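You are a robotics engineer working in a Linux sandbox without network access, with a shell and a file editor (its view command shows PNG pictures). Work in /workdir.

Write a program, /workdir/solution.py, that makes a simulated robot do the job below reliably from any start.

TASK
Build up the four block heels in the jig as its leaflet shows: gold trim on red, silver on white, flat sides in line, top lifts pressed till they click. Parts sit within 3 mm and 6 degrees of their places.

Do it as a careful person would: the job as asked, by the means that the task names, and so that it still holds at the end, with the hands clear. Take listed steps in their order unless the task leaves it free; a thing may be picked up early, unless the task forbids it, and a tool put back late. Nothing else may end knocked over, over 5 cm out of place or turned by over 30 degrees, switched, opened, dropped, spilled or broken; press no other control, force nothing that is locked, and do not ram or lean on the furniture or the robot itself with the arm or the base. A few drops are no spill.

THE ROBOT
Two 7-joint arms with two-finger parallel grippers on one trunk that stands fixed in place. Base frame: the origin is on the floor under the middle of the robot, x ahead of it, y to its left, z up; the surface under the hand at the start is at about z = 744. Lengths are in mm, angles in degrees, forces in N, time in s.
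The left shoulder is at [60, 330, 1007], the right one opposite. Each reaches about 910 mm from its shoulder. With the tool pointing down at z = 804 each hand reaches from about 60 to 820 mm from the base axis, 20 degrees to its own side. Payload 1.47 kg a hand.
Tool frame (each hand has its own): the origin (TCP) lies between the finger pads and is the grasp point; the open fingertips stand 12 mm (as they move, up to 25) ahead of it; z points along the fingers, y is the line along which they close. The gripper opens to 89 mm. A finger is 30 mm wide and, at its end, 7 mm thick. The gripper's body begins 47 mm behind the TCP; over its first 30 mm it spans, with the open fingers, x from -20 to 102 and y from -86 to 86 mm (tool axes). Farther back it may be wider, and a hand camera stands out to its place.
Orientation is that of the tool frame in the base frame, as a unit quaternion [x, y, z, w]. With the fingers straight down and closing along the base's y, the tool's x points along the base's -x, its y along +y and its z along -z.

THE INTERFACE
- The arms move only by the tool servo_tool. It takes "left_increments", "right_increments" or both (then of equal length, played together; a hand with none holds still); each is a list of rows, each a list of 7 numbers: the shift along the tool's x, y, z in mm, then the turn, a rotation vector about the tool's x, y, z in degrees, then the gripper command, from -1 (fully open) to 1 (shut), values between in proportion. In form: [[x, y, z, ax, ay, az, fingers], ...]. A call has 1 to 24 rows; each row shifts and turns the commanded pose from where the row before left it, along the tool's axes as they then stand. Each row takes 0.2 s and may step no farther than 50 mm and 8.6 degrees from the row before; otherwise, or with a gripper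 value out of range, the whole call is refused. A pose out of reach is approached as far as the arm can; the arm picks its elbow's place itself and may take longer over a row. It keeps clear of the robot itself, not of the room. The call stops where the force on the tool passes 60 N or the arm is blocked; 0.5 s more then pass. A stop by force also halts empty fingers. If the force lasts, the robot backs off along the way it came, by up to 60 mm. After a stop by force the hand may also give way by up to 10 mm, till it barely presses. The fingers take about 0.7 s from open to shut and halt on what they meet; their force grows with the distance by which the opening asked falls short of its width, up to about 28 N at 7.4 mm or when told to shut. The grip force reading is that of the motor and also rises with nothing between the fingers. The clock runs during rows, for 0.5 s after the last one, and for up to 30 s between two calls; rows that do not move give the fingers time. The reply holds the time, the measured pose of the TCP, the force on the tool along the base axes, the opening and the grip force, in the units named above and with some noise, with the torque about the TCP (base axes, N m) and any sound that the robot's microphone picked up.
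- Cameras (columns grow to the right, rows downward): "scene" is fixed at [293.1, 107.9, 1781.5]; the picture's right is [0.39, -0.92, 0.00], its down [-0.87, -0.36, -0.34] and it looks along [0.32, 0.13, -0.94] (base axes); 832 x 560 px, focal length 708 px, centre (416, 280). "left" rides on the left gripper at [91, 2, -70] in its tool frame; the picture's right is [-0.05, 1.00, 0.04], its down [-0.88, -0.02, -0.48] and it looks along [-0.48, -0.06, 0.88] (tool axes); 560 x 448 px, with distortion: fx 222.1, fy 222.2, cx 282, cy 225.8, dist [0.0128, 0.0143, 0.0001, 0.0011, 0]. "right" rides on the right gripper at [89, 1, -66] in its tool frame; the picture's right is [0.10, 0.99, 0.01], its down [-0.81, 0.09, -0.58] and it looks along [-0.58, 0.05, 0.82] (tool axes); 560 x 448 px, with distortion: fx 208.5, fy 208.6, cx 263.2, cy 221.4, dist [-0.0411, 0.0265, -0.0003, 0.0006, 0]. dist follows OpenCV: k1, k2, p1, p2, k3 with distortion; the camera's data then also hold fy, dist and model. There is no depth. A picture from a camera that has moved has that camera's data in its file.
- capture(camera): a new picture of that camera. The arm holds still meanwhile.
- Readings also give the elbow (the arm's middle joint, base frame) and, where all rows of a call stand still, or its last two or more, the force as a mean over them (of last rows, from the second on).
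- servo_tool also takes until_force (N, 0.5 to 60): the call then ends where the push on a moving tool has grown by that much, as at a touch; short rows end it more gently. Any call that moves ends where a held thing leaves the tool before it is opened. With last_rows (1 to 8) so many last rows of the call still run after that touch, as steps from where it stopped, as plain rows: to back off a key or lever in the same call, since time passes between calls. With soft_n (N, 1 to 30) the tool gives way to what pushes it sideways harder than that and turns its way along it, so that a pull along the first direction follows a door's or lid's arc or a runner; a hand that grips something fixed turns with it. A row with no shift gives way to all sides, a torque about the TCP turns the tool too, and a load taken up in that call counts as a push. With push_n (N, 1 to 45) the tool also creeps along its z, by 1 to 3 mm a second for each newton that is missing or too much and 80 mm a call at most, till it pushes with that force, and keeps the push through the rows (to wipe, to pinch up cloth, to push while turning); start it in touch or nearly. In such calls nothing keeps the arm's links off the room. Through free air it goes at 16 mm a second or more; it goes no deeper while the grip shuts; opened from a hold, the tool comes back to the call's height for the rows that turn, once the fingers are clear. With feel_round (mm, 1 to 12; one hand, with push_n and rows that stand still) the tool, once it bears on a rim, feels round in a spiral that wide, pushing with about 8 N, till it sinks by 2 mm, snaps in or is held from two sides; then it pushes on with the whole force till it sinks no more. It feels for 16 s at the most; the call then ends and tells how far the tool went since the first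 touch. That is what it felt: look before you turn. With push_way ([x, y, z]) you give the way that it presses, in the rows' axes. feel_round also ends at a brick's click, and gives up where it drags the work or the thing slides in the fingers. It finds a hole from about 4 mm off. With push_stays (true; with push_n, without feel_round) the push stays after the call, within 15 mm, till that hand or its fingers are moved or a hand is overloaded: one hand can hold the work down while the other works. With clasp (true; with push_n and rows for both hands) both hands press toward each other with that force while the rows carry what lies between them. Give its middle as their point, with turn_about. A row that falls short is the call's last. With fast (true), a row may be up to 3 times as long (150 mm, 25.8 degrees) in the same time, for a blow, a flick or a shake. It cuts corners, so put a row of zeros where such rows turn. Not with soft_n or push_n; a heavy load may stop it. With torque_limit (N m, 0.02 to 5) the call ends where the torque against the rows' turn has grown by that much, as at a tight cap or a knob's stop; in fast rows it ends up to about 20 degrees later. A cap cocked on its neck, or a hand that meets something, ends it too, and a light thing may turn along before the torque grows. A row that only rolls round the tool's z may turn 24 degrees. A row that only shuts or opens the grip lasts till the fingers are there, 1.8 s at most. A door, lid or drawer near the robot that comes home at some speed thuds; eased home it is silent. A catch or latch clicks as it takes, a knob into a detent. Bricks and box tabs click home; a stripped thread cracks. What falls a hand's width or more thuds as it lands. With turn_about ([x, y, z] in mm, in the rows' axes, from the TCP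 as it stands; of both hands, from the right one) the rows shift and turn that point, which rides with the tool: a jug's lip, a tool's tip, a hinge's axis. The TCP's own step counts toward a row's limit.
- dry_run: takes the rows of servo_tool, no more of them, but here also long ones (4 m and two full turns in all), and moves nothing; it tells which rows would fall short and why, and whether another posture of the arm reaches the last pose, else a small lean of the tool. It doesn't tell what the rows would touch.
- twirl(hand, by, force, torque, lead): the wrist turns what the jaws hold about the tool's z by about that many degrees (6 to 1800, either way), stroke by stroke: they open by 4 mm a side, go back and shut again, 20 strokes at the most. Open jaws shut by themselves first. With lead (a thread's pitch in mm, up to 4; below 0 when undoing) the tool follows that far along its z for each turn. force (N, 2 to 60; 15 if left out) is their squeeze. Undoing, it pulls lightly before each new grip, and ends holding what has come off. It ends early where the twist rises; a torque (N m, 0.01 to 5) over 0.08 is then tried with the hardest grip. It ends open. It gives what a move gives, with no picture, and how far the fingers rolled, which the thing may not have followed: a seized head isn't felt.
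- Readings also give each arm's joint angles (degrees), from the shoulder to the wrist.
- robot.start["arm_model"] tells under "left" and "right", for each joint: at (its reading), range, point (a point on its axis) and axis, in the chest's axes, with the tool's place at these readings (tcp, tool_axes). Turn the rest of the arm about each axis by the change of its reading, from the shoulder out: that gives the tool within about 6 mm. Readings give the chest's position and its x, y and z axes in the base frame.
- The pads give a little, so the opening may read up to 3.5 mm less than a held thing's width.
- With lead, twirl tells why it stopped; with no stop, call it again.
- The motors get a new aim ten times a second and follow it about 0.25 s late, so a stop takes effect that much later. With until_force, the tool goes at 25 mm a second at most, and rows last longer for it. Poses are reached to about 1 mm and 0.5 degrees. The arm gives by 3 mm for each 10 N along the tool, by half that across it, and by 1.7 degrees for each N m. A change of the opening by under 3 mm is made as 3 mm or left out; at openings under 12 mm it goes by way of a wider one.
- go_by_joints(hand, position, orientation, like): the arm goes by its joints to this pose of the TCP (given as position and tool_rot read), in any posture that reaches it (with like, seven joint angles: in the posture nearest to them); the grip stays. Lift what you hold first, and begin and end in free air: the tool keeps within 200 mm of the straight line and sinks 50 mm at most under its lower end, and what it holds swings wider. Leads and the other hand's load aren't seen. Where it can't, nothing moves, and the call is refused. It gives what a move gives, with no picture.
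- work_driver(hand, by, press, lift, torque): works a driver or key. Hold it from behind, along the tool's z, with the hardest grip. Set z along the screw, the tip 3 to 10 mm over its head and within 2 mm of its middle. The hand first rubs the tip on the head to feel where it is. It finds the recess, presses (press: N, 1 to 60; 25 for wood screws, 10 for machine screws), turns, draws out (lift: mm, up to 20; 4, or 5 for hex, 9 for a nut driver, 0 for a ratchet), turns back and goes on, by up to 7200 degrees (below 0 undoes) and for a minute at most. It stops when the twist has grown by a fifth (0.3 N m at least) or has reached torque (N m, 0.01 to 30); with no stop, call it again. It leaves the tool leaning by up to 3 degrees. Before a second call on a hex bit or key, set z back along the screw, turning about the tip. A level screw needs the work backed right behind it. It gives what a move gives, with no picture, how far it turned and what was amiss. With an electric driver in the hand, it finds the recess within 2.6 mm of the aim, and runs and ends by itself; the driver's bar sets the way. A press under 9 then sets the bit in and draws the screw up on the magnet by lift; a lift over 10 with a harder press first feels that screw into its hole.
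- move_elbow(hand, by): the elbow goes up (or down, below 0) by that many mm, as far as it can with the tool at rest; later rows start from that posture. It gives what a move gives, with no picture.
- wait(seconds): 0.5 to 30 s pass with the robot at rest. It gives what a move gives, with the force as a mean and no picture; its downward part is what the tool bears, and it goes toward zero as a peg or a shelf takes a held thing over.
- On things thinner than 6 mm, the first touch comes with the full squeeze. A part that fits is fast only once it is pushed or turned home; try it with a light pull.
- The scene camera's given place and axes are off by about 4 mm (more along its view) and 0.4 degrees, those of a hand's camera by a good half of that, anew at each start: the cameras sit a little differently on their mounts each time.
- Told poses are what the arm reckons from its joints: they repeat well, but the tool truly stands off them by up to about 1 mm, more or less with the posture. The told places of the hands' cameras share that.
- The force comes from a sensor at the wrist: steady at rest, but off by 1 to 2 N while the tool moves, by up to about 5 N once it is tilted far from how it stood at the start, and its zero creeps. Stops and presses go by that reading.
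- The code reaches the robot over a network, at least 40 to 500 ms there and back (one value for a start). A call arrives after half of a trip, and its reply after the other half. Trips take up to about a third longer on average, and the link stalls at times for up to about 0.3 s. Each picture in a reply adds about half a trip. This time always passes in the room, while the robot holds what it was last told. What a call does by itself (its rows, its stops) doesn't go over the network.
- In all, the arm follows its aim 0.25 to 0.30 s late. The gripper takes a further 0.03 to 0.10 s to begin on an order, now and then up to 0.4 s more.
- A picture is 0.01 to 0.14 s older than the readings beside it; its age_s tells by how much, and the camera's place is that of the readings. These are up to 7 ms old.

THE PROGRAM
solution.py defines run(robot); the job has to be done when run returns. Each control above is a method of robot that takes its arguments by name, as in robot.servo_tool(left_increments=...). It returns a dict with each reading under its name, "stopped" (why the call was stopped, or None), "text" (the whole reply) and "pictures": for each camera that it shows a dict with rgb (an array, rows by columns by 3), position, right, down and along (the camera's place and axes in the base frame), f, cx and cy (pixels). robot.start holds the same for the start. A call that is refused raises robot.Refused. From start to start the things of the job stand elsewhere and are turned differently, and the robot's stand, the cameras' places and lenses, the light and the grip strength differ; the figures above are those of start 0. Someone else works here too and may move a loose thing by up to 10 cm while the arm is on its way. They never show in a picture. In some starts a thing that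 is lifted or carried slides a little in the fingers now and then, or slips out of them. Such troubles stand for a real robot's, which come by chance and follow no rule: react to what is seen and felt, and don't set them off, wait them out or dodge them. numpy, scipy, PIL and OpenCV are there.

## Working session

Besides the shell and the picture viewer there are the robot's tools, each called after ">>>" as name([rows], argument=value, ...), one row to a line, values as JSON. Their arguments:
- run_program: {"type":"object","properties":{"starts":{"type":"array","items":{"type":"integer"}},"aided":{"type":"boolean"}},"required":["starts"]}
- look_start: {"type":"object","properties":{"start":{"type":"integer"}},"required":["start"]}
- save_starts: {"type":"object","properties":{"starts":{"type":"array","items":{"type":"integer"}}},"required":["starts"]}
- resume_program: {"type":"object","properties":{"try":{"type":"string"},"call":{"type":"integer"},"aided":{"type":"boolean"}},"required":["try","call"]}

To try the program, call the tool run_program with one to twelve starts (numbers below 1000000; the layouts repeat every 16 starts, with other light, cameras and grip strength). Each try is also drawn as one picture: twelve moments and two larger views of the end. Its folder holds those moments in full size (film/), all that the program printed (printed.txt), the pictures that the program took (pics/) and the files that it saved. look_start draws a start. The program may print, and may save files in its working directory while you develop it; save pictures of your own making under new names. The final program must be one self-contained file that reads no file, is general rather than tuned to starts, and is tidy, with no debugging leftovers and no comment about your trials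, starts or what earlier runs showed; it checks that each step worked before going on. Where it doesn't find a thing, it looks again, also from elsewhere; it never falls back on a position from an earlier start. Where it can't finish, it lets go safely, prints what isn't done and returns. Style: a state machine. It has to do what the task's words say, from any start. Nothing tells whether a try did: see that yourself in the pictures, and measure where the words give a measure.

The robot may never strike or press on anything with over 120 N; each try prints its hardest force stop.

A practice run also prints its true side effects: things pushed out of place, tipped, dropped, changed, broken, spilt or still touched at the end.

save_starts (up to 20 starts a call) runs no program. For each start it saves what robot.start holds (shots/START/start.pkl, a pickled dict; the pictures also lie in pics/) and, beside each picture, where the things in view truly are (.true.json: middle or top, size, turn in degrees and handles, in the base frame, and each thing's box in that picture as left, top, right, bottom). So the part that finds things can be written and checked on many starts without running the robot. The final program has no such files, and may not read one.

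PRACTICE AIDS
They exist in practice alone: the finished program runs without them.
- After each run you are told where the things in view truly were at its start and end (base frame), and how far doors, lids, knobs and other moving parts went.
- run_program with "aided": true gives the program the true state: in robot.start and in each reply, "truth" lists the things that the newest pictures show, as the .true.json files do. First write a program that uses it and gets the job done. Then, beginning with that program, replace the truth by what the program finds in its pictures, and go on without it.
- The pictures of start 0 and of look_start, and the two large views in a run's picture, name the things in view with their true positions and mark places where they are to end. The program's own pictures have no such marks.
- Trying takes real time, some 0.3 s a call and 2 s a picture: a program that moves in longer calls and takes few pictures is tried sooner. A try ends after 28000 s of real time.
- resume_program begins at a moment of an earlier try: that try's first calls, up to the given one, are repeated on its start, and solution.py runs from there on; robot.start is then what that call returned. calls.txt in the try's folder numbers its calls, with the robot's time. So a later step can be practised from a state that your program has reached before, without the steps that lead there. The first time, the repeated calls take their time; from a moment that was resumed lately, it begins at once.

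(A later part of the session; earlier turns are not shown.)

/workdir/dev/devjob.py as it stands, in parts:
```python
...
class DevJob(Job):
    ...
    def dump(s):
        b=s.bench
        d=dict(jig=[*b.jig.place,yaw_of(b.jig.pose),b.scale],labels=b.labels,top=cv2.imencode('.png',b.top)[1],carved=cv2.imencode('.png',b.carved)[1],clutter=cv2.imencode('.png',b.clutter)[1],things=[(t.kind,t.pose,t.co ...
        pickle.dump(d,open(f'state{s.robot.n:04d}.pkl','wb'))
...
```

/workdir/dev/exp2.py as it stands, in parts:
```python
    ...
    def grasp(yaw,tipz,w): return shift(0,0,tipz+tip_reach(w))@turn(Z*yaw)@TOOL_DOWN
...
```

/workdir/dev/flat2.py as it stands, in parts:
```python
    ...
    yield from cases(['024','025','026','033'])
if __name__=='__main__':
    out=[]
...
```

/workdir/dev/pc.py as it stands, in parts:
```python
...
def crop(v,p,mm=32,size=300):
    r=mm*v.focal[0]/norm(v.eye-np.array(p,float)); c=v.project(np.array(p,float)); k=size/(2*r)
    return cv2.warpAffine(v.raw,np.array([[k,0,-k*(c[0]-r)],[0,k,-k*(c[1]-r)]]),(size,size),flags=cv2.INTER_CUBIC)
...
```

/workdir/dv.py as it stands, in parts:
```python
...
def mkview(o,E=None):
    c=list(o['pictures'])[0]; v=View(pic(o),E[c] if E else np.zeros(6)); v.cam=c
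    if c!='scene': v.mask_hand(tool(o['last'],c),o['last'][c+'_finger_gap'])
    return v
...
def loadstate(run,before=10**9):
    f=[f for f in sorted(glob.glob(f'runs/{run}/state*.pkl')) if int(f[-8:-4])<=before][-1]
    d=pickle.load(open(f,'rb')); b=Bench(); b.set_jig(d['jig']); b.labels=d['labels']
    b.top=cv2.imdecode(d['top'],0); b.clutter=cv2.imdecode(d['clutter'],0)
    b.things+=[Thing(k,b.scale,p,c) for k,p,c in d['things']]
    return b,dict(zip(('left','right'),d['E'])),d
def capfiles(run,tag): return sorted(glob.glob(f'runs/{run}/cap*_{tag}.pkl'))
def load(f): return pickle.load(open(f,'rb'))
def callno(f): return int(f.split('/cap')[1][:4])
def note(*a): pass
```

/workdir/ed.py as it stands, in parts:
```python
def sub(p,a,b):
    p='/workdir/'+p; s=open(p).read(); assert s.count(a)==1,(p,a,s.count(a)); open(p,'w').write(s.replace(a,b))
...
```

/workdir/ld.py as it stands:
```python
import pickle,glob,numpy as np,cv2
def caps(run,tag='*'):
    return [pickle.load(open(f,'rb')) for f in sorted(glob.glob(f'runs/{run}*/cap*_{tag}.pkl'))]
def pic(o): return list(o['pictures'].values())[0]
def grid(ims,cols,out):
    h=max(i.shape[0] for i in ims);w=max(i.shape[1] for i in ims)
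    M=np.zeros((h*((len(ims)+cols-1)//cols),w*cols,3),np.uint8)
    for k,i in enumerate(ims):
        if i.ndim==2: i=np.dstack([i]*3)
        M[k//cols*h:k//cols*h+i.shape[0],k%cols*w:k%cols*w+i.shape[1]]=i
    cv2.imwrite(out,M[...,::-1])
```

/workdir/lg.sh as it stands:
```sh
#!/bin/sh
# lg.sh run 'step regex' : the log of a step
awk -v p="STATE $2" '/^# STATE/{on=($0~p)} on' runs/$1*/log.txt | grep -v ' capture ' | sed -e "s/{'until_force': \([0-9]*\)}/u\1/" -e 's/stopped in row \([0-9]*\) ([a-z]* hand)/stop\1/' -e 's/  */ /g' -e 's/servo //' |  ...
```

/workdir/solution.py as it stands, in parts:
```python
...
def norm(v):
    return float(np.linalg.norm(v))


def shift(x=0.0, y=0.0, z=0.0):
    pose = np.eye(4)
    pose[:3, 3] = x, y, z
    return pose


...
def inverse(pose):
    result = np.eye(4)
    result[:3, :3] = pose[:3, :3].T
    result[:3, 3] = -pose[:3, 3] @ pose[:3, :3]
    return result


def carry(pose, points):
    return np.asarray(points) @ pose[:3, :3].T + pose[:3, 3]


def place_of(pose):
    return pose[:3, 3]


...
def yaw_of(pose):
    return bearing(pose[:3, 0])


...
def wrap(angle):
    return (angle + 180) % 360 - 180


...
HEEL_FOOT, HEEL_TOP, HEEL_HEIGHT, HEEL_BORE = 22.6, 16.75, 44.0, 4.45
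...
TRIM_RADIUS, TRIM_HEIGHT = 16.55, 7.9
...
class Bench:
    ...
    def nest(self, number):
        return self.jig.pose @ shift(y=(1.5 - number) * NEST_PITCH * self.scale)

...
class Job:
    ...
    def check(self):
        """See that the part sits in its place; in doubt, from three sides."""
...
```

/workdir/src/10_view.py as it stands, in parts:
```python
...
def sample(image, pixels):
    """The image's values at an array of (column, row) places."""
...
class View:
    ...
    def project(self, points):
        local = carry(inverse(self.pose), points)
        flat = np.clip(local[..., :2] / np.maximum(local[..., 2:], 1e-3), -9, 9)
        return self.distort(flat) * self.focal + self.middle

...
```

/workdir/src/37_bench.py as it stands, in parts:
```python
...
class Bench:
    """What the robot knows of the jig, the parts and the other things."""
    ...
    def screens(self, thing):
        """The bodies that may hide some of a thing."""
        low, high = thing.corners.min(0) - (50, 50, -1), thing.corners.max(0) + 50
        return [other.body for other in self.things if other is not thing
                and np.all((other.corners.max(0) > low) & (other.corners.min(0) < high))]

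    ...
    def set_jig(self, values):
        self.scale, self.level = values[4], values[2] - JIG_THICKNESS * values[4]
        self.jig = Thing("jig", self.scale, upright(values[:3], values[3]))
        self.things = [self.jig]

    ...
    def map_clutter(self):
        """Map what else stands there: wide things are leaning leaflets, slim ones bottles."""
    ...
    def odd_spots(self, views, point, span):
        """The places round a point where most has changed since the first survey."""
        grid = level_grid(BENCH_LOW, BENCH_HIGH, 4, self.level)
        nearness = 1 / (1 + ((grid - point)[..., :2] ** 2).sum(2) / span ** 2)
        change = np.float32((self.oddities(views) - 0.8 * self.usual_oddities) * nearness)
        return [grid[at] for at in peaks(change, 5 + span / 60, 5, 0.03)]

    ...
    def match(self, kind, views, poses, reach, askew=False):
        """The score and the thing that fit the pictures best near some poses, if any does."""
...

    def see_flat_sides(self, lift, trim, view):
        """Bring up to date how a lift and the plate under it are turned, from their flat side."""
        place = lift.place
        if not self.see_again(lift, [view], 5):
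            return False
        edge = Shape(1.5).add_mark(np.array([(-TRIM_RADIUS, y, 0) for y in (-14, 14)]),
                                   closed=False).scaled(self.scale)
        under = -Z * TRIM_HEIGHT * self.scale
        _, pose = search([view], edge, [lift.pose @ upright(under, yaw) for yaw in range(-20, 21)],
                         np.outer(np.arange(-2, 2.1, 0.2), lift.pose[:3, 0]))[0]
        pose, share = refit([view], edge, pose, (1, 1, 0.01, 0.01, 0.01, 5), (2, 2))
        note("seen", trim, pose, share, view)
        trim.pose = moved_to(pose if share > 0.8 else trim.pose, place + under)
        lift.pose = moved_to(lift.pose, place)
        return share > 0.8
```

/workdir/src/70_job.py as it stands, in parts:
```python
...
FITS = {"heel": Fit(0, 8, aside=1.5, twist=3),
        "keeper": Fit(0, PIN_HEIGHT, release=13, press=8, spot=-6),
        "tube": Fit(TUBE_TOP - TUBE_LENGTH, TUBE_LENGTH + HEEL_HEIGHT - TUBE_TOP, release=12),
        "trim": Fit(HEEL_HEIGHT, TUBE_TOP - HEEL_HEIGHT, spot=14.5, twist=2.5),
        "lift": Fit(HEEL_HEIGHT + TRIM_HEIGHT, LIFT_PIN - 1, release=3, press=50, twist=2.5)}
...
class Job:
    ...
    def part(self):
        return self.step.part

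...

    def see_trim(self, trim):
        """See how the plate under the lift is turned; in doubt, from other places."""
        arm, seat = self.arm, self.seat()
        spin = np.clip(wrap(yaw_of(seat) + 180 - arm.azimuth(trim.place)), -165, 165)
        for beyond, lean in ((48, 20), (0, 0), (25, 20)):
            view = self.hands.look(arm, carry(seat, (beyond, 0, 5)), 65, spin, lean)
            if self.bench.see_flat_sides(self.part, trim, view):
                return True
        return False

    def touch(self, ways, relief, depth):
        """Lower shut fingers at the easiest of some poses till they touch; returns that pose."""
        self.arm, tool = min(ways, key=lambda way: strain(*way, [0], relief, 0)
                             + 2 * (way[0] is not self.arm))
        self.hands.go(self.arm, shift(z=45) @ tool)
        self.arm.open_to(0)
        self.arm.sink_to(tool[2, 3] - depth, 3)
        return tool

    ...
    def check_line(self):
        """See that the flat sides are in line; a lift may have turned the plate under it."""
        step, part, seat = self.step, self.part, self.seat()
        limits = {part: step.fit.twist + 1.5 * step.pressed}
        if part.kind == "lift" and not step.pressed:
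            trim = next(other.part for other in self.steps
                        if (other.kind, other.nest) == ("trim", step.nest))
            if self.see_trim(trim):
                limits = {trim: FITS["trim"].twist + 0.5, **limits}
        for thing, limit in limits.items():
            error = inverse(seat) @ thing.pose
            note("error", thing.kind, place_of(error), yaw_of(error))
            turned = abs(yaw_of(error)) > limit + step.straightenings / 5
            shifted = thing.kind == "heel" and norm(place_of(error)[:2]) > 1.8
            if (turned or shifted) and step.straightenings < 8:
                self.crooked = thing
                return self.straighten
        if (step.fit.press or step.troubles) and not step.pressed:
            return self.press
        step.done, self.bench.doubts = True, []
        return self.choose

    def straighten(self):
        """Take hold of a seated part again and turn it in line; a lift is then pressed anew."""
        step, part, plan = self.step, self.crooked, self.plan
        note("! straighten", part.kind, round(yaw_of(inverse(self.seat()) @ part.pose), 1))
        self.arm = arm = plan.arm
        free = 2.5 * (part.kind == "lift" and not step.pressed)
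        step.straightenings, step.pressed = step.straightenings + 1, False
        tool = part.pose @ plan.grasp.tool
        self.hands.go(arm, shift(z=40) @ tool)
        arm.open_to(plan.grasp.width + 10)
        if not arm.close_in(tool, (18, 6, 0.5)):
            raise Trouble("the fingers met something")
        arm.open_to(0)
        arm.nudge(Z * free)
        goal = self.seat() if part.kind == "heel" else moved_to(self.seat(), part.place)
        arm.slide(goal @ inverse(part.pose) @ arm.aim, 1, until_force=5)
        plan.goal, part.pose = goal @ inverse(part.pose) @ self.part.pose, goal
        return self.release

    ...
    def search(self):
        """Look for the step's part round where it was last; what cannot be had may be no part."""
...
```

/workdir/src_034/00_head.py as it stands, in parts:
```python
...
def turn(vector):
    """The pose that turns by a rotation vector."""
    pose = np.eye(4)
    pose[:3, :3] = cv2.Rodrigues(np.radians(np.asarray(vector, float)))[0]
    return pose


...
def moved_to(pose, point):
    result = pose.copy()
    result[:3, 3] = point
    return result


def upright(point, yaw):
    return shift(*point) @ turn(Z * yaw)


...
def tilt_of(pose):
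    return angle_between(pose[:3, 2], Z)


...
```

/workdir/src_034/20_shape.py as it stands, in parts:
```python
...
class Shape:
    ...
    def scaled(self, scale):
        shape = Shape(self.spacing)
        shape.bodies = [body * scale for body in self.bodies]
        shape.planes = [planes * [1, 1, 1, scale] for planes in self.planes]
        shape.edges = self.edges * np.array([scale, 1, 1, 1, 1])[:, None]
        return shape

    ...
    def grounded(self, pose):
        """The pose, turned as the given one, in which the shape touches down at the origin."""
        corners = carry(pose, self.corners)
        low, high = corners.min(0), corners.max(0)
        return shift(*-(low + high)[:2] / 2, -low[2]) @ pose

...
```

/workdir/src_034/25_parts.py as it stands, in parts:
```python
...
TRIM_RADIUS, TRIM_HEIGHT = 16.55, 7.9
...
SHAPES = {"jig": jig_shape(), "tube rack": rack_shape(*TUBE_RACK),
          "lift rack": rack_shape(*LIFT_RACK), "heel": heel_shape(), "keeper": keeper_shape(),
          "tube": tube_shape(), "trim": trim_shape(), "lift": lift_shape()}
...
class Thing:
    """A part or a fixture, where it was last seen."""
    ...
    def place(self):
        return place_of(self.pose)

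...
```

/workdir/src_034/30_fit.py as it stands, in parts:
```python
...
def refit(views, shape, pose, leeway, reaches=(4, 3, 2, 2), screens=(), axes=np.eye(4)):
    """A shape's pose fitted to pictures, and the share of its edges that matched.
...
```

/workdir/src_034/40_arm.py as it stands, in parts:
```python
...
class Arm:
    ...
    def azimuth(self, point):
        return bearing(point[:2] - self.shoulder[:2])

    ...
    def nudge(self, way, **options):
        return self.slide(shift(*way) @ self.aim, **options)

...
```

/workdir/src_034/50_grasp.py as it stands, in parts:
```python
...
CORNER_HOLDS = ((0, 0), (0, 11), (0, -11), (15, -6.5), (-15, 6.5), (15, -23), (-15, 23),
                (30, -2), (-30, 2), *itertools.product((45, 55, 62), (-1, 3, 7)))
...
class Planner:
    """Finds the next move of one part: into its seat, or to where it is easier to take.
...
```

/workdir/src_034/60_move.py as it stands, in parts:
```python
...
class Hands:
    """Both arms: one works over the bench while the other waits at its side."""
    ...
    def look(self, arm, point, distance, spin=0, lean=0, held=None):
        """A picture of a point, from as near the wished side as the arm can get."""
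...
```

```bash
cd /workdir; cat > dev/flat3.py <<'E'
# builds a small dataset of flat-side views: dev/flat.pkl
import dv,sys
from dv import *
data=[]
for pre in sys.argv[1:]:
    for run in sorted(glob.glob(f'runs/{pre}*')):
      run=run[5:]
      for f in sorted(capfiles(run,'lift*check_line')+capfiles(run,'lift?-x*')):
        o=load(f); n=int(f.split('_lift')[1][0])-1; b,E,d=loadstate(run,callno(f))
        seat=b.nest(n)@shift(z=(HEEL_HEIGHT+TRIM_HEIGHT)*b.scale); T={}
        near=[g for g in sorted(glob.glob(f'runs/{run}/cap*_lift{n+1}-*')) if abs(callno(g)-callno(f))<13]
        for g in sorted(near,key=lambda g:-abs(callno(g)-callno(f))):
          if 'carry' in g or (callno(g)>callno(f) and g.endswith('-check.pkl')): continue
          for k,name in(('lift','top lift'),('trim','trim'),('heel','block heel')):
            c=[t for t in load(g)['truth'] if name in t['name'] and 'rack' not in t['name'] and norm((t['centre']-place_of(seat))[:2])<5]
            if c: T[k]=c[0]
        if 'trim' in T and 'heel' in T and T.get('lift',{'tilt':0})['tilt']<5: data.append((f,E,b.scale,seat,T))
pickle.dump(data,open('dev/flat.pkl','wb')); print(len(data))
E
python3 -m dev.flat3 035; cat > dev/flat4.py <<'E'
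import dv,sys
from dv import *
from dev.pc import crop
DATA=pickle.load(open('dev/flat.pkl','rb'))
def get(i):
    f,E,scale,seat,T=DATA[i]; o=load(f); v=mkview(o,E); v.raw=pic(o)['rgb']
    return v,scale,seat,{k:wrap(t['yaw']+90-yaw_of(seat)) for k,t in T.items()}
def kind(i):
    f,E,scale,seat,T=DATA[i]
    return f.split('-')[-1][:-4]
def sheet(ims,cols=5):
    while len(ims)%cols: ims.append(ims[0]*0)
    cv2.imwrite('v/a.png',(255*(np.vstack([np.hstack(ims[i:i+cols]) for i in range(0,len(ims),cols)])[...,::-1]/255)**.7).astype(np.uint8))
if __name__=='__main__':
    ims=[]
    for i in range(len(DATA)):
        if kind(i)=='x70':
            v,scale,seat,T=get(i); im=crop(v,carry(seat,(-11,0,-4)),22,230)[40:170].copy()
            e=carry(inverse(seat),v.eye)
            cv2.putText(im,f"{i} t{T['trim']:.0f} eye {e[0]:.0f} {e[1]:.0f} {e[2]:.0f}",(3,124),0,.45,(255,255,0)); ims.append(im)
    sheet(ims[1::2]+ims[20:26:2]+ims[30::2],6)
E
python3 -m dev.flat4
```

```text
176
```

View /workdir/v/a.png

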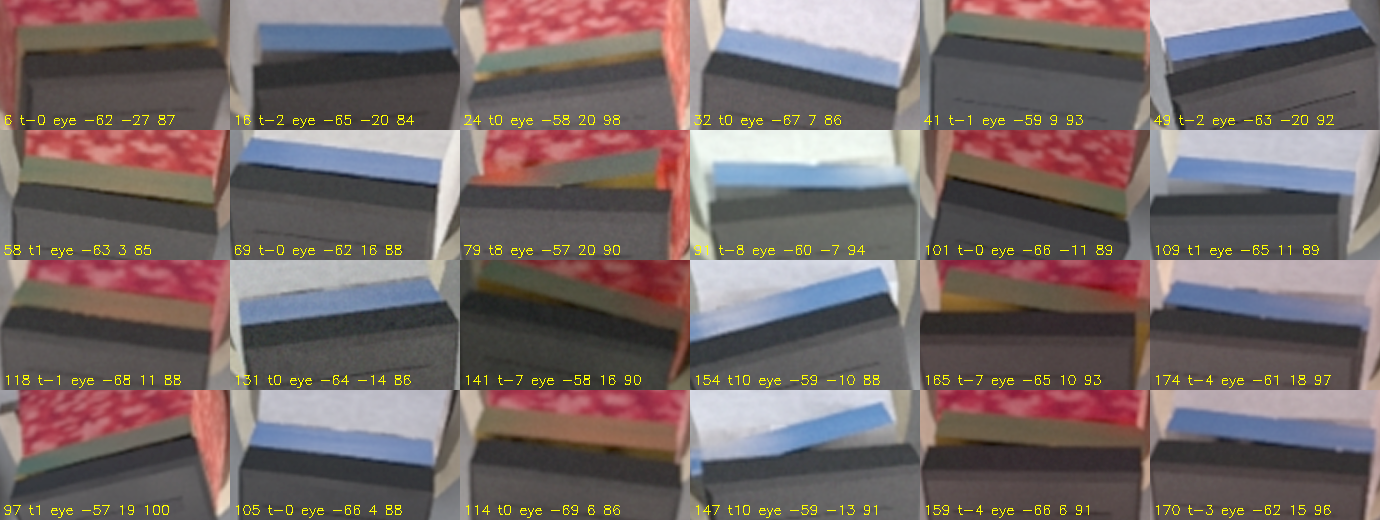

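```bash
cd /workdir && cat > dev/flat5.py <<'E'
import dv,sys,os,collections
from dv import *
from dev.flat4 import *
YAWS=np.arange(-26,26.1,.5); OFFS=np.arange(-3.5,3.6,.125); YS=np.linspace(-13.5,13.5,28)
def lines(seat,scale,z,d):
    a=np.radians(YAWS)[:,None,None]; x=(-TRIM_RADIUS*scale+OFFS+d)[None,:,None]; y=YS*scale
    return carry(seat,np.stack(np.broadcast_arrays(np.cos(a)*x-np.sin(a)*y,np.sin(a)*x+np.cos(a)*y,z),-1))
res=collections.defaultdict(lambda:collections.defaultdict(list))
for i in range(len(DATA)):
    v,scale,seat,T=get(i); e=carry(inverse(seat),v.eye); k=kind(i)
    if k=='check_line': k='x0' if e[2]>130 else 'x48' if e[0]>-92 else 'x25'
    px=norm(e-(-16,0,-8))/v.focal[0]
    def best(S): return YAWS[S.max(1).argmax()]
    out={}
    for w in (.7,1.2):
        A,B=(sample(v.rgb,v.project(lines(seat,scale,-TRIM_HEIGHT*scale,s*w*px))) for s in(1,-1))
        D=A-B; L=np.log(A+12)-np.log(B+12)
        out[f'lin{w}']=best((D@(-1,.5,.5)).mean(-1)); out[f'log{w}']=best((L@(-1,.5,.5)).mean(-1))
        out[f'R{w}']=best((D@(-1,.25,.25)).mean(-1)); out[f'Rsq{w}']=best((np.maximum(D@(-1,.25,.25),0)**2).mean(-1))
        out[f'linsq{w}']=best((np.maximum(D@(-1,.5,.5),0)**2).mean(-1))
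        out[f'norm{w}']=best(np.linalg.norm(D.mean(-2),axis=-1)*((D@(-1,.5,.5)).mean(-1)>0))
    for m,y in out.items(): res[m][k].append((y-T['trim'],T['trim'],i))
for m in res:
    print(m.ljust(9),' | '.join(f"{k} n{len(r)} {np.median(np.abs(r[:,0])):.1f} {np.percentile(np.abs(r[:,0]),90):.1f} {np.abs(r[:,0]).max():4.1f}" for k,r in sorted((k,np.array(r)) for k,r in res[m].items())))
pickle.dump({m:dict(r) for m,r in res.items()},open('/tmp/res.pkl','wb'))
E
python3 -m dev.flat5
```

```text
lin0.7    x0 n36 0.4 1.0  3.9 | x25 n39 0.6 1.3 23.1 | x48 n65 0.3 0.8  1.1 | x70 n36 0.3 0.7  3.4
log0.7    x0 n36 0.8 1.7  2.6 | x25 n39 0.4 1.5  4.8 | x48 n65 0.4 0.9  1.4 | x70 n36 0.4 0.9  1.2
R0.7      x0 n36 0.5 1.7  6.1 | x25 n39 2.3 25.0 30.4 | x48 n65 0.4 0.9 19.6 | x70 n36 0.3 0.9  3.9
Rsq0.7    x0 n36 0.5 2.3  6.9 | x25 n39 8.6 25.5 33.9 | x48 n65 0.4 1.0 19.0 | x70 n36 0.3 1.0  4.4
linsq0.7  x0 n36 0.4 1.2  3.9 | x25 n39 0.7 9.3 33.9 | x48 n65 0.3 0.8  0.9 | x70 n36 0.3 0.6  0.9
norm0.7   x0 n36 0.7 6.2 36.6 | x25 n39 3.3 26.6 39.1 | x48 n65 0.4 3.5 33.6 | x70 n36 0.4 1.3 32.1
lin1.2    x0 n36 0.4 1.2  2.9 | x25 n39 0.6 1.7 23.6 | x48 n65 0.3 0.7  1.0 | x70 n36 0.2 0.6  3.9
log1.2    x0 n36 0.6 1.5  2.0 | x25 n39 0.6 1.7  4.8 | x48 n65 0.4 0.8  1.1 | x70 n36 0.4 1.0  2.4
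R1.2      x0 n36 0.4 1.3  6.1 | x25 n39 2.3 25.0 29.4 | x48 n65 0.4 0.9 20.1 | x70 n36 0.4 1.0  4.1
Rsq1.2    x0 n36 0.4 2.0  6.4 | x25 n39 8.1 25.4 31.4 | x48 n65 0.4 1.1 19.5 | x70 n36 0.3 1.0  4.9
linsq1.2  x0 n36 0.4 1.3  3.9 | x25 n39 0.7 19.4 34.4 | x48 n65 0.3 0.7  1.4 | x70 n36 0.2 0.7  3.9
norm1.2   x0 n36 0.6 6.5 36.1 | x25 n39 5.1 26.7 38.1 | x48 n65 0.4 3.1 33.6 | x70 n36 0.3 2.0 32.1
```

```bash
cd /workdir && python3 - <<'E'
from ed import *
p='src/37_bench.py'
s=open(p).read(); i=s.index('    def see_flat_sides(')
s=s[:i]+'''    def see_covered_trim(self, trim, view):
        """Bring up to date how a plate under a lift is turned; tells whether that can be seen.

        Its flat side mirrors the keeper, so that it is less red than the heel under its edge.
        """
        edge = self.scale * np.linspace((-TRIM_RADIUS, -13.5, 0), (-TRIM_RADIUS, 13.5, 0), 28)
        edges = edge + np.arange(-3.5, 3.6, 0.125)[:, None, None] * X
        across = 1.2 * X * norm(view.eye - trim.place) / view.focal[0]

        def contrast(pose):
            plate, heel = (np.log(sample(view.rgb, view.project(carry(pose, line))) + 12)
                           for line in (edges + across, edges - across))
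            return ((heel - plate) @ (1, -0.5, -0.5)).mean(1).max()

        pose = max((trim.pose @ turn(Z * yaw) for yaw in np.arange(-35, 35, 0.5)), key=contrast)
        note("seen", trim, pose, contrast(pose), view)
        if contrast(pose) < 0.05:
            return False
        trim.pose = pose
        return True
'''
open(p,'w').write(s)
p='src/70_job.py'
s=open(p).read(); i=s.index('    def see_trim('); j=s.index('    def touch(self, ways')
s=s[:i]+'''    def see_trim(self):
        """Look at the flat side of the plate under the lift; returns the plate if it is seen."""
        arm, seat, bench = self.arm, self.seat(), self.bench
        trim = next(step.part for step in self.steps
                    if (step.kind, step.nest) == ("trim", self.step.nest))
        trim.pose = moved_to(seat, self.part.place - Z * TRIM_HEIGHT * bench.scale)
        spin = np.clip(wrap(yaw_of(seat) + 180 - arm.azimuth(trim.place)), -165, 165)
        views = (self.hands.look(arm, carry(seat, (beyond, 0, 5)), 65, spin, lean)
                 for beyond, lean in ((50, 20), (10, 0)))
        return trim if any(bench.see_covered_trim(trim, view) for view in views) else None

'''+s[j:]
i=s.index('        if part.kind == "lift" and not step.pressed:\n            trim = next'); j=s.index('        for thing, limit in limits.items():')
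s=s[:i]+'''        if part.kind == "lift" and not step.pressed and (trim := self.see_trim()):
            limits = {trim: FITS["trim"].twist, **limits}
'''+s[j:]
open(p,'w').write(s)
sub(p,'''        free = 2.5 * (part.kind == "lift" and not step.pressed)
''','''        rise = 0 if step.pressed else {"heel": 0, "trim": 1.5, "lift": 2.5}[part.kind]
''')
sub(p,"arm.nudge(Z * free)","arm.nudge(Z * rise)")
E
python3 -m dev.flat3 024 025 026 033 035; cat > dev/flat6.py <<'E'
import dv,sys,collections
from dv import *
from dev.flat4 import *
res=collections.defaultdict(list); b=Bench()
for i in range(len(DATA)):
    v,scale,seat,T=get(i); e=carry(inverse(seat),v.eye); k=kind(i)
    if k=='check_line': k='x0' if e[2]>130 else 'x48' if e[0]>-92 else 'x25'
    b.set_jig([0,0,0,0,scale]); t=Thing('trim',scale,seat@shift(z=-TRIM_HEIGHT*scale)); got=[]; dv.note=lambda *a: got.append(a)
    b.see_covered_trim(t,v); res[k,DATA[i][4]['trim']['name'][:4]].append((wrap(2*(yaw_of(got[0][2])-yaw_of(seat)-T['trim']))/2,got[0][3]))
for k,r in sorted(res.items()):
    r=np.array(r); print(k,len(r),np.sort(np.abs(r[:,0]))[-3:],'contrast',np.sort(r[:,1])[:3],np.median(r[:,1]).round(2))
E
python3 -m dev.flat6; python3 --version
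```

```text
288
('x0', 'gold') 79 [2.36 2.4  3.14] contrast [0.27 0.27 0.29] 0.41
('x0', 'silv') 67 [1.72 1.72 2.12] contrast [0.1  0.14 0.16] 0.23
('x25', 'gold') 20 [1.9  2.24 4.29] contrast [0.18 0.2  0.2 ] 0.24
('x25', 'silv') 21 [1.37 1.9  2.42] contrast [0.03 0.04 0.04] 0.06
('x48', 'gold') 30 [0.83 0.9  0.92] contrast [0.23 0.27 0.31] 0.4
('x48', 'silv') 35 [0.9  0.9  0.94] contrast [0.14 0.14 0.14] 0.2
('x70', 'gold') 18 [0.98 1.21 2.4 ] contrast [0.28 0.37 0.41] 0.53
('x70', 'silv') 18 [0.63 0.71 1.1 ] contrast [0.17 0.19 0.2 ] 0.27
Python 3.13.15
```

```bash
cd /workdir && ./lg.sh 035_start65 'tube [34]' 175 | grep "^# \(TROUBLE\|PLAN\|! lost\|seen tube\)" | head -36; ls runs/035_start65/lost*
```

```text
# seen tube share 1.00 moved [0. 0. 0.] turned [0. 0. 0.] true-est [-0.2 0. 1.1] yaw 0.0 tilt 0/0.0
# seen tube share 1.00 moved [0. 0. 0.] turned [0. 0. 0.] true-est [-0.3 -0.1 1.1] yaw 0.0 tilt 0/0.0
# TROUBLE tube 3 carry_over the left arm was stopped on its way: stopped (left hand): the held thing left the tool; the commanded pose is now the measured one
# ! lost at [597. 200. 745.] [([586.0, 269.0, 796.0], -36.0, 0), ([607.0, 209.0, 786.0], 136.0, 7)]
# seen tube share 0.00 moved [0. 0. 0.] turned [0. 0. 0.] true-est [ -0.2 -33.7 1.1] yaw 0.0 tilt 0/0.0
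# seen tube share 0.00 moved [0. 0. 0.] turned [0. 0. 0.] true-est [ -0.2 -67.3 1.1] yaw 0.0 tilt 0/0.0
# seen tube share 0.00 moved [0. 0. 0.] turned [0. 0. 0.] true-est [ -0.1 -100.9 1.1] yaw 0.0 tilt 0/0.0
# seen tube share 0.00 moved [0. 0. 0.] turned [0. 0. 0.] true-est [ -0.2 -33.7 1.1] yaw 0.0 tilt 0/0.0
# seen tube share 0.00 moved [0. 0. 0.] turned [0. 0. 0.] true-est [ -0.2 -67.3 1.1] yaw 0.0 tilt 0/0.0
# seen tube share 0.00 moved [0. 0. 0.] turned [0. 0. 0.] true-est [ -0.1 -100.9 1.1] yaw 0.0 tilt 0/0.0
# ! lost at [648. 76. 745.] []
# seen tube share 0.00 moved [0. 0. 0.] turned [0. 0. 0.] true-est [ -0.2 -33.7 1.1] yaw 0.0 tilt 0/0.0
# seen tube share 0.00 moved [0. 0. 0.] turned [0. 0. 0.] true-est [ -0.2 -67.3 1.1] yaw 0.0 tilt 0/0.0
# seen tube share 0.00 moved [0. 0. 0.] turned [0. 0. 0.] true-est [ -0.1 -100.9 1.1] yaw 0.0 tilt 0/0.0
# PLAN tube 3 left [726.24 340.12 750.14] t0>0 g2 lean 0 0 yaw 40 final
# seen tube share 1.00 moved [0. 0. 0.] turned [0. 0. 0.] true-est [-0.5 -0.4 1.1] yaw 0.0 tilt 0/0.0
# seen tube share 1.00 moved [0. 0. 0.] turned [0. 0. 0.] true-est [ 0. -0.2 1.1] yaw 0.0 tilt 0/0.0
# seen tube share 1.00 moved [0. 0. 0.] turned [0. 0. 0.] true-est [0.6 0.1 1.7] yaw 0.0 tilt 0/0.0
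# seen tube share 1.00 moved [0. 0. 0.] turned [0. 0. 0.] true-est [ 0.5 -0. 1.7] yaw 0.0 tilt 0/0.0
# TROUBLE tube 4 choose no hand can get at the part
# ! lost at [535. 86. 745.] [([588.0, 194.0, 796.0], 49.0, 0)]
# seen tube share 0.00 moved [0. 0. 0.] turned [0. 0. 0.] true-est [-142.2 3.9 27.1] yaw 0.0 tilt 0/0.0
# seen tube share 0.00 moved [0. 0. 0.] turned [0. 0. 0.] true-est [-142.2 -29.7 27.1] yaw 0.0 tilt 0/0.0
# seen tube share 0.00 moved [0. 0. 0.] turned [0. 0. 0.] true-est [-142.2 -63.3 27.1] yaw 0.0 tilt 0/0.0
# seen tube share 0.00 moved [0. 0. 0.] turned [0. 0. 0.] true-est [-142.1 -96.9 27.1] yaw 0.0 tilt 0/0.0
# seen tube share 0.00 moved [0. 0. 0.] turned [0. 0. 0.] true-est [-142.2 3.9 27.1] yaw 0.0 tilt 0/0.0
# seen tube share 0.00 moved [0. 0. 0.] turned [0. 0. 0.] true-est [-142.2 -29.7 27.1] yaw 0.0 tilt 0/0.0
# seen tube share 0.00 moved [0. 0. 0.] turned [0. 0. 0.] true-est [-142.2 -63.3 27.1] yaw 0.0 tilt 0/0.0
# seen tube share 0.00 moved [0. 0. 0.] turned [0. 0. 0.] true-est [-142.1 -96.9 27.1] yaw 0.0 tilt 0/0.0
# ! lost at [648. 76. 745.] []
# seen tube share 0.00 moved [0. 0. 0.] turned [0. 0. 0.] true-est [-142.2 3.9 27.1] yaw 0.0 tilt 0/0.0
# seen tube share 0.00 moved [0. 0. 0.] turned [0. 0. 0.] true-est [-142.2 -29.7 27.1] yaw 0.0 tilt 0/0.0
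# seen tube share 0.00 moved [0. 0. 0.] turned [0. 0. 0.] true-est [-142.2 -63.3 27.1] yaw 0.0 tilt 0/0.0
# seen tube share 0.00 moved [0. 0. 0.] turned [0. 0. 0.] true-est [-142.1 -96.9 27.1] yaw 0.0 tilt 0/0.0
# ! lost at [524. 68. 745.] []
# seen tube share 0.00 moved [0. 0. 0.] turned [0. 0. 0.] true-est [-142.2 3.9 27.1] yaw 0.0 tilt 0/0.0
runs/035_start65/lost0153.jpg
runs/035_start65/lost0273.jpg
runs/035_start65/lost0304.jpg
runs/035_start65/lost0339.jpg
runs/035_start65/lost0370.jpg
runs/035_start65/lost0377.jpg
runs/035_start65/lost0384.jpg
runs/035_start65/lost0394.jpg
runs/035_start65/lost0404.jpg
runs/035_start65/lost0425.jpg
runs/035_start65/lost0435.jpg
runs/035_start65/lost0445.jpg
runs/035_start65/lost0455.jpg
runs/035_start65/lost0465.jpg
runs/035_start65/lost0475.jpg
```

```bash
cd /workdir && ./lg.sh 035_start65 'tube 4' 120 | grep "^# \(TROUBLE\|PLAN\|! lost\)" | cut -c1-70 | head -16; sed -n 168,277p src/37_bench.py; python3 - <<'E'
from dv import *
from dev.pc import crop
b,E,d=loadstate('035_start65',273); ims=[]
for f in capfiles('035_start65','tube3-search'):
    o=load(f); v=mkview(o,E); v.raw=pic(o)['rgb']; ims.append(crop(v,(607,209,786),60,300))
cv2.imwrite('v/a.png',np.hstack(ims)[...,::-1])
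E
```

```text
# ! lost at [535. 86. 745.] [([588.0, 194.0, 796.0], 49.0, 0)]
# ! lost at [648. 76. 745.] []
# ! lost at [524. 68. 745.] []
# ! lost at [640. 316. 745.] [([584.0, 344.0, 796.0], -173.0, 0), ([58
# PLAN tube 4 left [725.14 338.12 750.14] t0>0 g2 lean 0 0 yaw 40 fina
# TROUBLE tube 4 approach the part is not where it was
# ! lost at [725. 338. 745.] []
# PLAN tube 4 left [722.65 441.16 750.14] t0>0 g2 lean 0 0 yaw 40 fina
# TROUBLE tube 4 approach the part is not where it was
# ! lost at [723. 441. 745.] []
# PLAN tube 4 left [632.46 379.03 762.08] t90>0 g2 lean 62 28 yaw -180
# TROUBLE tube 4 grip the fingers did not get the part
# ! lost at [630. 377. 745.] [([584.0, 344.0, 796.0], -173.0, 0), ([58
# PLAN tube 4 left [724.99 343.37 750.14] t0>0 g2 lean 0 0 yaw -40 fin
# TROUBLE tube 4 approach the part is not where it was
# ! lost at [725. 343. 745.] []
        """The score and the thing that fit the pictures best near some poses, if any does."""
        thing = Thing(kind, self.scale, poses[0])
        views, screens = best_views(views, thing.place, 5), self.screens(thing)
        if len(views) < 2:
            return None
        rocking = 8 if askew else 3 if kind == "lift" else 0.1
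        leeway = 3, 3, 2 if askew else 0.5, rocking, rocking, 10
        if askew and kind != "tube":
            coarse = [view.halved for view in views[:3]]
            offsets = np.vstack([offsets_within(reach + 5, 2.5) + Z * z for z in (0, 4, 8)])
            poses, reach = [refit(coarse, thing.shape, pose, leeway, (3, 2, 2), screens)[0]
                            for _, pose in search(coarse, thing.shape, poses, offsets)[:60]], 0
        guesses = search(views[:4], thing.shape, poses, offsets_within(reach, 1.5))
        fits = [refit(views, thing.shape, pose, leeway, (3, 2, 2), screens)
                for _, pose in guesses[:25 if askew else 6]]
        fits = [pose for pose, share in fits if share > SURE_SHARE * clarity(kind)]
        for score, pose in search(views, thing.shape, fits, np.zeros((1, 3)), screens):
            thing.pose = pose
            if score > SURE_SCORE * clarity(kind) - 0.04 * askew and not self.overlaps(thing):
                thing.colour = self.colour_of(thing, views)
                return score - 0.04 * askew, thing
        return None

    def colour_of(self, thing, views):
        """A gold plate that glares white still shows its colour in its hole."""
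        if thing.kind == "heel":
            flank = carry(thing.pose, circle(HEEL_TOP, HEEL_HEIGHT / 4) * self.scale)
            return "red" if warmth(views, flank, 25) > 0.55 else "white"
        if thing.kind == "trim":
            face = carry(thing.pose, offsets_within(12, 1) + Z * TRIM_HEIGHT * self.scale)
            return "gold" if warmth(views, face, 5) > 0.4 else "silver"
        return None

    def oblongs_of(self, kind, views, layer, height, count):
        """The poses of a long thing, its top at a height, that fit the oblongs of its colour."""
        size = np.ptp(SHAPES[kind].corners, axis=0) * self.scale
        grid = level_grid(BENCH_LOW, BENCH_HIGH, 4, self.level + height * self.scale)
        image = blend(views, grid, layer) * self.top[cells_of(grid)]
        return [top @ shift(z=-size[2]) for top in oblongs(image, grid, size[1], size[0], count)]

    def match_oblongs(self, kind, views, layer, count):
        """The matches of a long thing that lies flat on the bench."""
        for pose in self.oblongs_of(kind, views, layer, SHAPES[kind].corners[:, 2].max(), count):
            yield self.match(kind, views, [pose @ turn(Z * yaw) for yaw in range(-2, 3)], 8)

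    def match_fallen_keeper(self, views):
        """The matches of the keeper on its side, propped up or on top of other things."""
        middle = shift(z=0.6 * KEEPER_HEIGHT * self.scale)
        for height in range(8, 70, 10):
            for flat in self.oblongs_of("keeper", views, blue, height, 1):
                for rolls in ((0, 25, -25), (90,), (-90,)):
                    turns = itertools.product((-2, 0, 2), range(-10, 11, 2), rolls)
                    match = self.match("keeper", views, [
                        flat @ middle @ turn(Z * yaw) @ turn(X * pitch) @ turn(Y * roll)
                        @ inverse(middle) for yaw, pitch, roll in turns], 3, askew=True)
                    if match:
                        pose = match[1].pose @ shift(y=self.keeper_offset(match[1].pose, views))
                        yield self.match("keeper", views, [pose], 0, askew=True)

    def keeper_offset(self, pose, views):
        """How far along its length from a pose the keeper's colour is seen."""
        steps, evidence = np.arange(-320, 321), 0
        top = pose[2, 0] * KEEPER_WIDTH / 2, 0, (0.6 + 0.4 * pose[2, 2]) * KEEPER_HEIGHT
        line = carry(pose, np.outer(steps, Y) + self.scale * np.array(top))
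        for view in views:
            pixels = view.project(line)
            evidence = evidence + view.shows(pixels) * sample(blue(view) - view.mat, pixels)
        covered = np.convolve(evidence, np.ones(round(KEEPER_LENGTH * self.scale)), "same")
        return steps[np.argmax(covered - 0.2 * np.abs(steps))]

    def rests(self, kind):
        """The ways in which a part lies at the origin, grouped by the height of its top."""
        if kind != "lift":
            return [(HEIGHTS[kind], [np.eye(4)])]
        tilted = [shift(z=9.5 * self.scale) @ turn(LIFT_TILT * carry(turn(Z * way), Y))
                  for way in (180, 93, -93, 45, -45, 0)]
        racked = shift(z=LIFT_RACK[2] * self.scale)
        overturned = shift(z=LIFT_HEIGHT * self.scale) @ turn(180 * X)
        return [(15.0, tilted), (LIFT_RACK[2] + LIFT_HEIGHT, [racked]), (LIFT_HEIGHT, [overturned])]

    def match_rounds(self, kind, views):
        """The matches of a heel or a trim plate at dark holes, or of a lift at black spots."""
        parts = [thing for thing in self.things if thing.kind in HEIGHTS]
        taken = grown(heights_of(parts, self.level), 5) | grown(self.clutter, -30)
        for height, rests in self.rests(kind):
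            grid = level_grid(BENCH_LOW, BENCH_HIGH, 2, self.level + height * self.scale)
            if kind == "lift":
                marks, reach = blend(views, grid, lambda view: view.blackness, blots), 12
            else:
                marks, reach = blend(views, grid, lambda view: view.shade, holes), 4
            for at in peaks(marks * (self.top * (taken == 0))[cells_of(grid)], 12, 24, 0.2):
                poses = [upright((*grid[at][:2], self.level), yaw) @ shift(*-5 * rest[:2, 2]) @ rest
                         for yaw in range(0, 360, 15) for rest in rests]
                yield self.match(kind, views, poses, reach)

    def match_fallen(self, kind, views, spot):
        """The matches of a part that rests or leans anyhow on whatever there is round a spot."""
        heights = heights_of(self.things, self.level)[cells_of(spot + offsets_within(18, 1))]
        floors = self.level + np.flatnonzero(np.bincount(heights) > 120)
        shape, step = SHAPES[kind].scaled(self.scale), 10 if kind == "tube" else 20
        groups = [([tilt], False) for tilt in STEADY_TILTS[kind]] + [(ASKEW_TILTS[kind], True)]
        for floor, (tilts, askew) in itertools.product(floors, groups):
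            spins = range(0, 360, 360 if kind == "tube" else 24 if askew else 90)
            poses = []
            for tilt, spin in itertools.product(tilts, spins):
                rest = shape.grounded(turn(Y * tilt) @ turn(Z * spin))
                ways = np.arange(0, 360, step / math.sin(math.radians(tilt)) if askew else step)
                poses += [upright((*spot[:2], floor), way) @ rest for way in ways]
            yield self.match(kind, views, poses, 15, askew)
```

View /workdir/v/a.png

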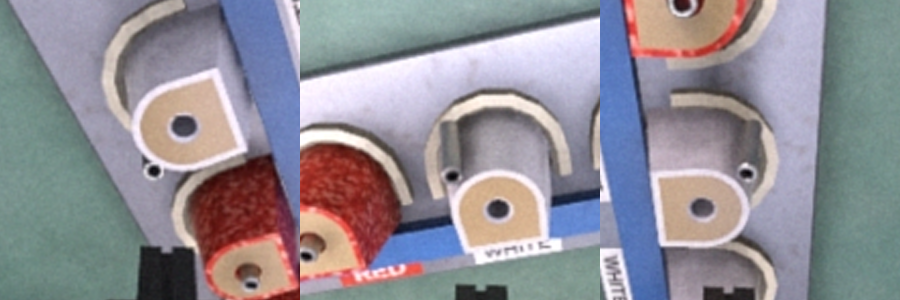

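```bash
cd /workdir && sed -n 1,30p src/37_bench.py; sed -n 215,258p src/50_grasp.py; grep -n "def heights_of" -A22 src/35_plan.py; cat dev/fallen1.py; grep -n "def holds" -B1 -A8 src/20_shape.py
```

```text
# ------------------------------------------------------ what is on the bench

SURE_SCORE, SURE_SHARE, SEEN_SHARE = 0.34, 0.64, 0.52
COUNTS = {"tube rack": 1, "lift rack": 1, "keeper": 1, "heel": 4, "tube": 4, "trim": 4, "lift": 4}
TRIM_FOR = {"red": "gold", "white": "silver"}
STEADY_TILTS = {"heel": (0, HEEL_SIDE_TILT, 180), "tube": (0, 90), "trim": (0, 90),
                "lift": (90, 180)}
ASKEW_TILTS = {"heel": range(10, 180, 20), "tube": (25, 45, 65, 80), "trim": range(10, 90, 17),
               "lift": range(10, 180, 20)}


def clarity(kind):
    """How clearly a kind of part shows its edges; the tubes mirror what is round them."""
    return 0.72 if kind == "tube" else 1.0


def blue(view):
    return np.float32(view.blueness > 0.3)


def warmth(views, points, percent):
    """How red or golden the warmest few of some points are in most of the best views."""
    return -np.median([np.percentile(sample(view.blueness, view.project(points)), percent)
                       for view in best_views(views, points.mean(0), 5)])


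class Bench:
    """What the robot knows of the jig, the parts and the other things."""
                                  key=lambda way: way[0].cost)
        return plan if math.isfinite(plan.cost) else None

    def cheapest(self):
        part, scale = self.part, self.bench.scale
        holds = list(itertools.product(
            self.arms, usual_grasps(part.kind, scale) + makeshift_grasps(part, scale)))
        picks = np.array([self.lying_cost(*hold, part.pose) for hold in holds])
        ending = self.tipping if self.toppled else self.seating
        endings, goals = zip(*(ending(*hold) for hold in holds))
        k = np.argmin(picks + endings)
        plan = Plan(*holds[k], goals[k], not self.toppled, picks[k] + endings[k])

        stopovers = self.stopovers(part.pose)[:1500]
        seconds = sorted((ending + grasp.cost, k)
                         for k, (ending, (arm, grasp)) in enumerate(zip(endings, holds))
                         for _, pose in stopovers[:1]
                         if math.isfinite(ending) and self.clears_bench(arm, grasp, pose))
        for cost, pose in stopovers:
            if cost + RELAY_COST + picks.min() + min(*endings, DEAD_END_COST) >= plan.cost:
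                break
            onward = min([DEAD_END_COST] + [self.lying_cost(*holds[k], pose, 3) + endings[k]
                                            for _, k in seconds[:8]])
            for k in np.argsort(picks)[:4]:
                total = cost + picks[k] + self.lying_cost(*holds[k], pose) + onward
                if total < plan.cost:
                    plan = Plan(*holds[k], pose, False, total)
        note("cost", round(plan.cost, 1))
        return plan

    def shove(self):
        """An arm and the poses of its shut fingers that swing an end of the keeper off the jig."""
        pose, half = self.part.pose, KEEPER_LENGTH / 2 * self.bench.scale
        side = np.sign((self.part.place - self.bench.jig.place) @ pose[:3, 0])
        least, best = math.inf, None
        for arm, end, yaw, push in itertools.product(self.arms, (1, -1), (0, 180), (32, 24, 16)):
            stops = [pose @ pinch((side * out, end * (half + off), 3), yaw, 0, 0)
                     for out, off in ((9, 13), (9, 4), (9 + push, 4 - push))]
            swing = turn(-Z * side * end * math.degrees(push / half / 2))
            swung = pose @ shift(y=-end * (half + push + 3)) @ swing @ shift(0, end * half, 3)
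            cost = sum(strain(arm, stop, [0], self.relief) for stop in stops) + 100 / push
            if cost < least and self.relief.room(carry(swung, self.part.shape.edges[:, 0])) >= 0:
                least, best = cost, (arm, stops)
        return best
94:def heights_of(things, level):
95-    """A map of how high the things stand above the bench."""
96-    heights = np.zeros(BENCH_HIGH - BENCH_LOW, np.uint8)
97-    for thing in things:
98-        corners = thing.corners
99-        feet = level_grid(np.floor(corners.min(0)), corners.max(0), 1, level).reshape(-1, 3)
100-        tops = thing.shape.exits(*(carry(inverse(thing.pose), feet + Z * z) for z in (0, TALLEST)))
101-        heights[cells_of(feet)] = np.maximum(heights[cells_of(feet)], np.round(tops * TALLEST))
102-    return heights
103-
104-
105-class Relief:
106-    """What stands on the bench, for telling how much room the hand has."""
107-
108-    MARGINS = np.array([-1, 0, 1, 2, 3, 5, 8, 12, 18, 26, 36])
109-
110-    def __init__(self, heights, level):
111-        self.level = level
112-        layers = itertools.accumulate(np.diff(self.MARGINS[1:]), grown, initial=heights)
113-        self.layers = np.stack(list(layers), -1)
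114-
115-    def room(self, points):
116-        """How far a cloud of points is from anything as high as they are; -1 if inside it."""
from dv import *
for arg in sys.argv[1:]:
    run,n,kind,x,y=arg.split(':'); n=int(n)
    b,E,d=loadstate(run,n); b.carved=cv2.imdecode(d['carved'],0)
    o=[load(f) for f in capfiles(run,'*') if callno(f)<=n][-3:]; vs=[mkview(x,E) for x in o]
    p=np.array([float(x),float(y),b.level])
    print(arg,[s.round() for s in b.odd_spots(vs,p,80)])
    for m in b.match_fallen(kind,vs,p): print('  ',m and (round(m[0],2),m[1].place,round(tilt_of(m[1].pose))))
    cv2.imwrite(f'v/a{n}.png',np.hstack([overlay(v,[],p+Z*65,45,300) for v in vs])[...,::-1])
78-
79:    def holds(self, points):
80-        return np.any([(points @ planes[:, :3].T + planes[:, 3]).max(1) < 0
81-                       for planes in self.planes], 0)
82-
83-    def exits(self, starts, ends, margin=0.0):
84-        """At what share of its length each line leaves the shape; 0 where it misses it."""
85-        shares = np.zeros(len(starts))
86-        for planes in self.planes:
87-            depth = starts @ planes[:, :3].T + planes[:, 3] - margin
```

```bash
cd /workdir && cat > t.py <<'E'
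import dv
from dv import *
run='035_start65'; n=273
b,E,d=loadstate(run,n); b.carved=cv2.imdecode(d['carved'],0)
vs=[mkview(load(f),E) for f in capfiles(run,'tube3-search')]
p=np.array([597,200,b.level]); print(b.level,b.scale,[s.round() for s in b.odd_spots(vs,p,80)])
shape=SHAPES['tube'].scaled(b.scale)
for dz in (0,4,8):
  for tilts in ([0],[8,25,45,65,80]):
    poses=[upright((*p[:2],b.jig.place[2]+dz),w)@shape.grounded(turn(Y*t)) for t in tilts for w in np.arange(0,360,10/max(math.sin(math.radians(t)),.01))]
    m=b.match('tube',vs,poses,15,len(tilts)>1); print(dz,len(tilts),m and (round(m[0],2),carry(m[1].pose,Z*18.7),round(tilt_of(m[1].pose))))
t=Thing('tube',b.scale,upright((607,209,786),217)@turn(Y*7)@shift(z=-18.7))
pose,share=refit(vs,shape,t.pose,(1,1,1,3,3,1),(3,2,2),b.screens(t)); print(share,search(vs,shape,[pose],np.zeros((1,3)),b.screens(t))[0][0],search(vs,shape,[pose],np.zeros((1,3)))[0][0],carry(pose,Z*18.7),tilt_of(pose))
t.pose=pose; b.things.append(t); b.map_clutter()
class R: start=pickle.load(open(f'runs/{run}/start.pkl','rb'))
h=Hands(R,b); seat=b.nest(2)@shift(z=FITS['tube'].seat*b.scale)
for extra in ((),((0,12.5),(0,-12.5)),((0,13.5),(0,-13.5))):
    dv.CORNER_HOLDS=CORNER_HOLDS+extra
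    pl=Planner(b,h.arms,t,seat,[]).best(); print(pl and (pl.final,round(pl.cost,1),pl.grasp.opening,carry(inverse(pl.grasp.tool),Z*37.4),round(180-tilt_of(t.pose@pl.grasp.tool))))
E
python3 t.py
```

```text
745.1144003497518 1.080279566715566 [array([532., 196., 745.]), array([608., 232., 745.]), array([536., 124., 745.]), array([528., 268., 745.]), array([616., 140., 745.])]
0 1 None
0 5 None
4 1 None
4 5 None
8 1 None
8 5 (np.float32(0.3), array([606.68, 209.37, 784.92]), 7)
0.7877113819122314 0.33403444 0.28821734 [606.7  209.31 785.02] 6.577343276322872
None
(False, np.float64(15.9), np.float64(22.251166791298544), array([-13.23,  -0.23,  10.74]), 0)
(False, np.float64(16.1), np.float64(22.1680027032437), array([-14.23,  -0.23,  10.74]), 0)
```

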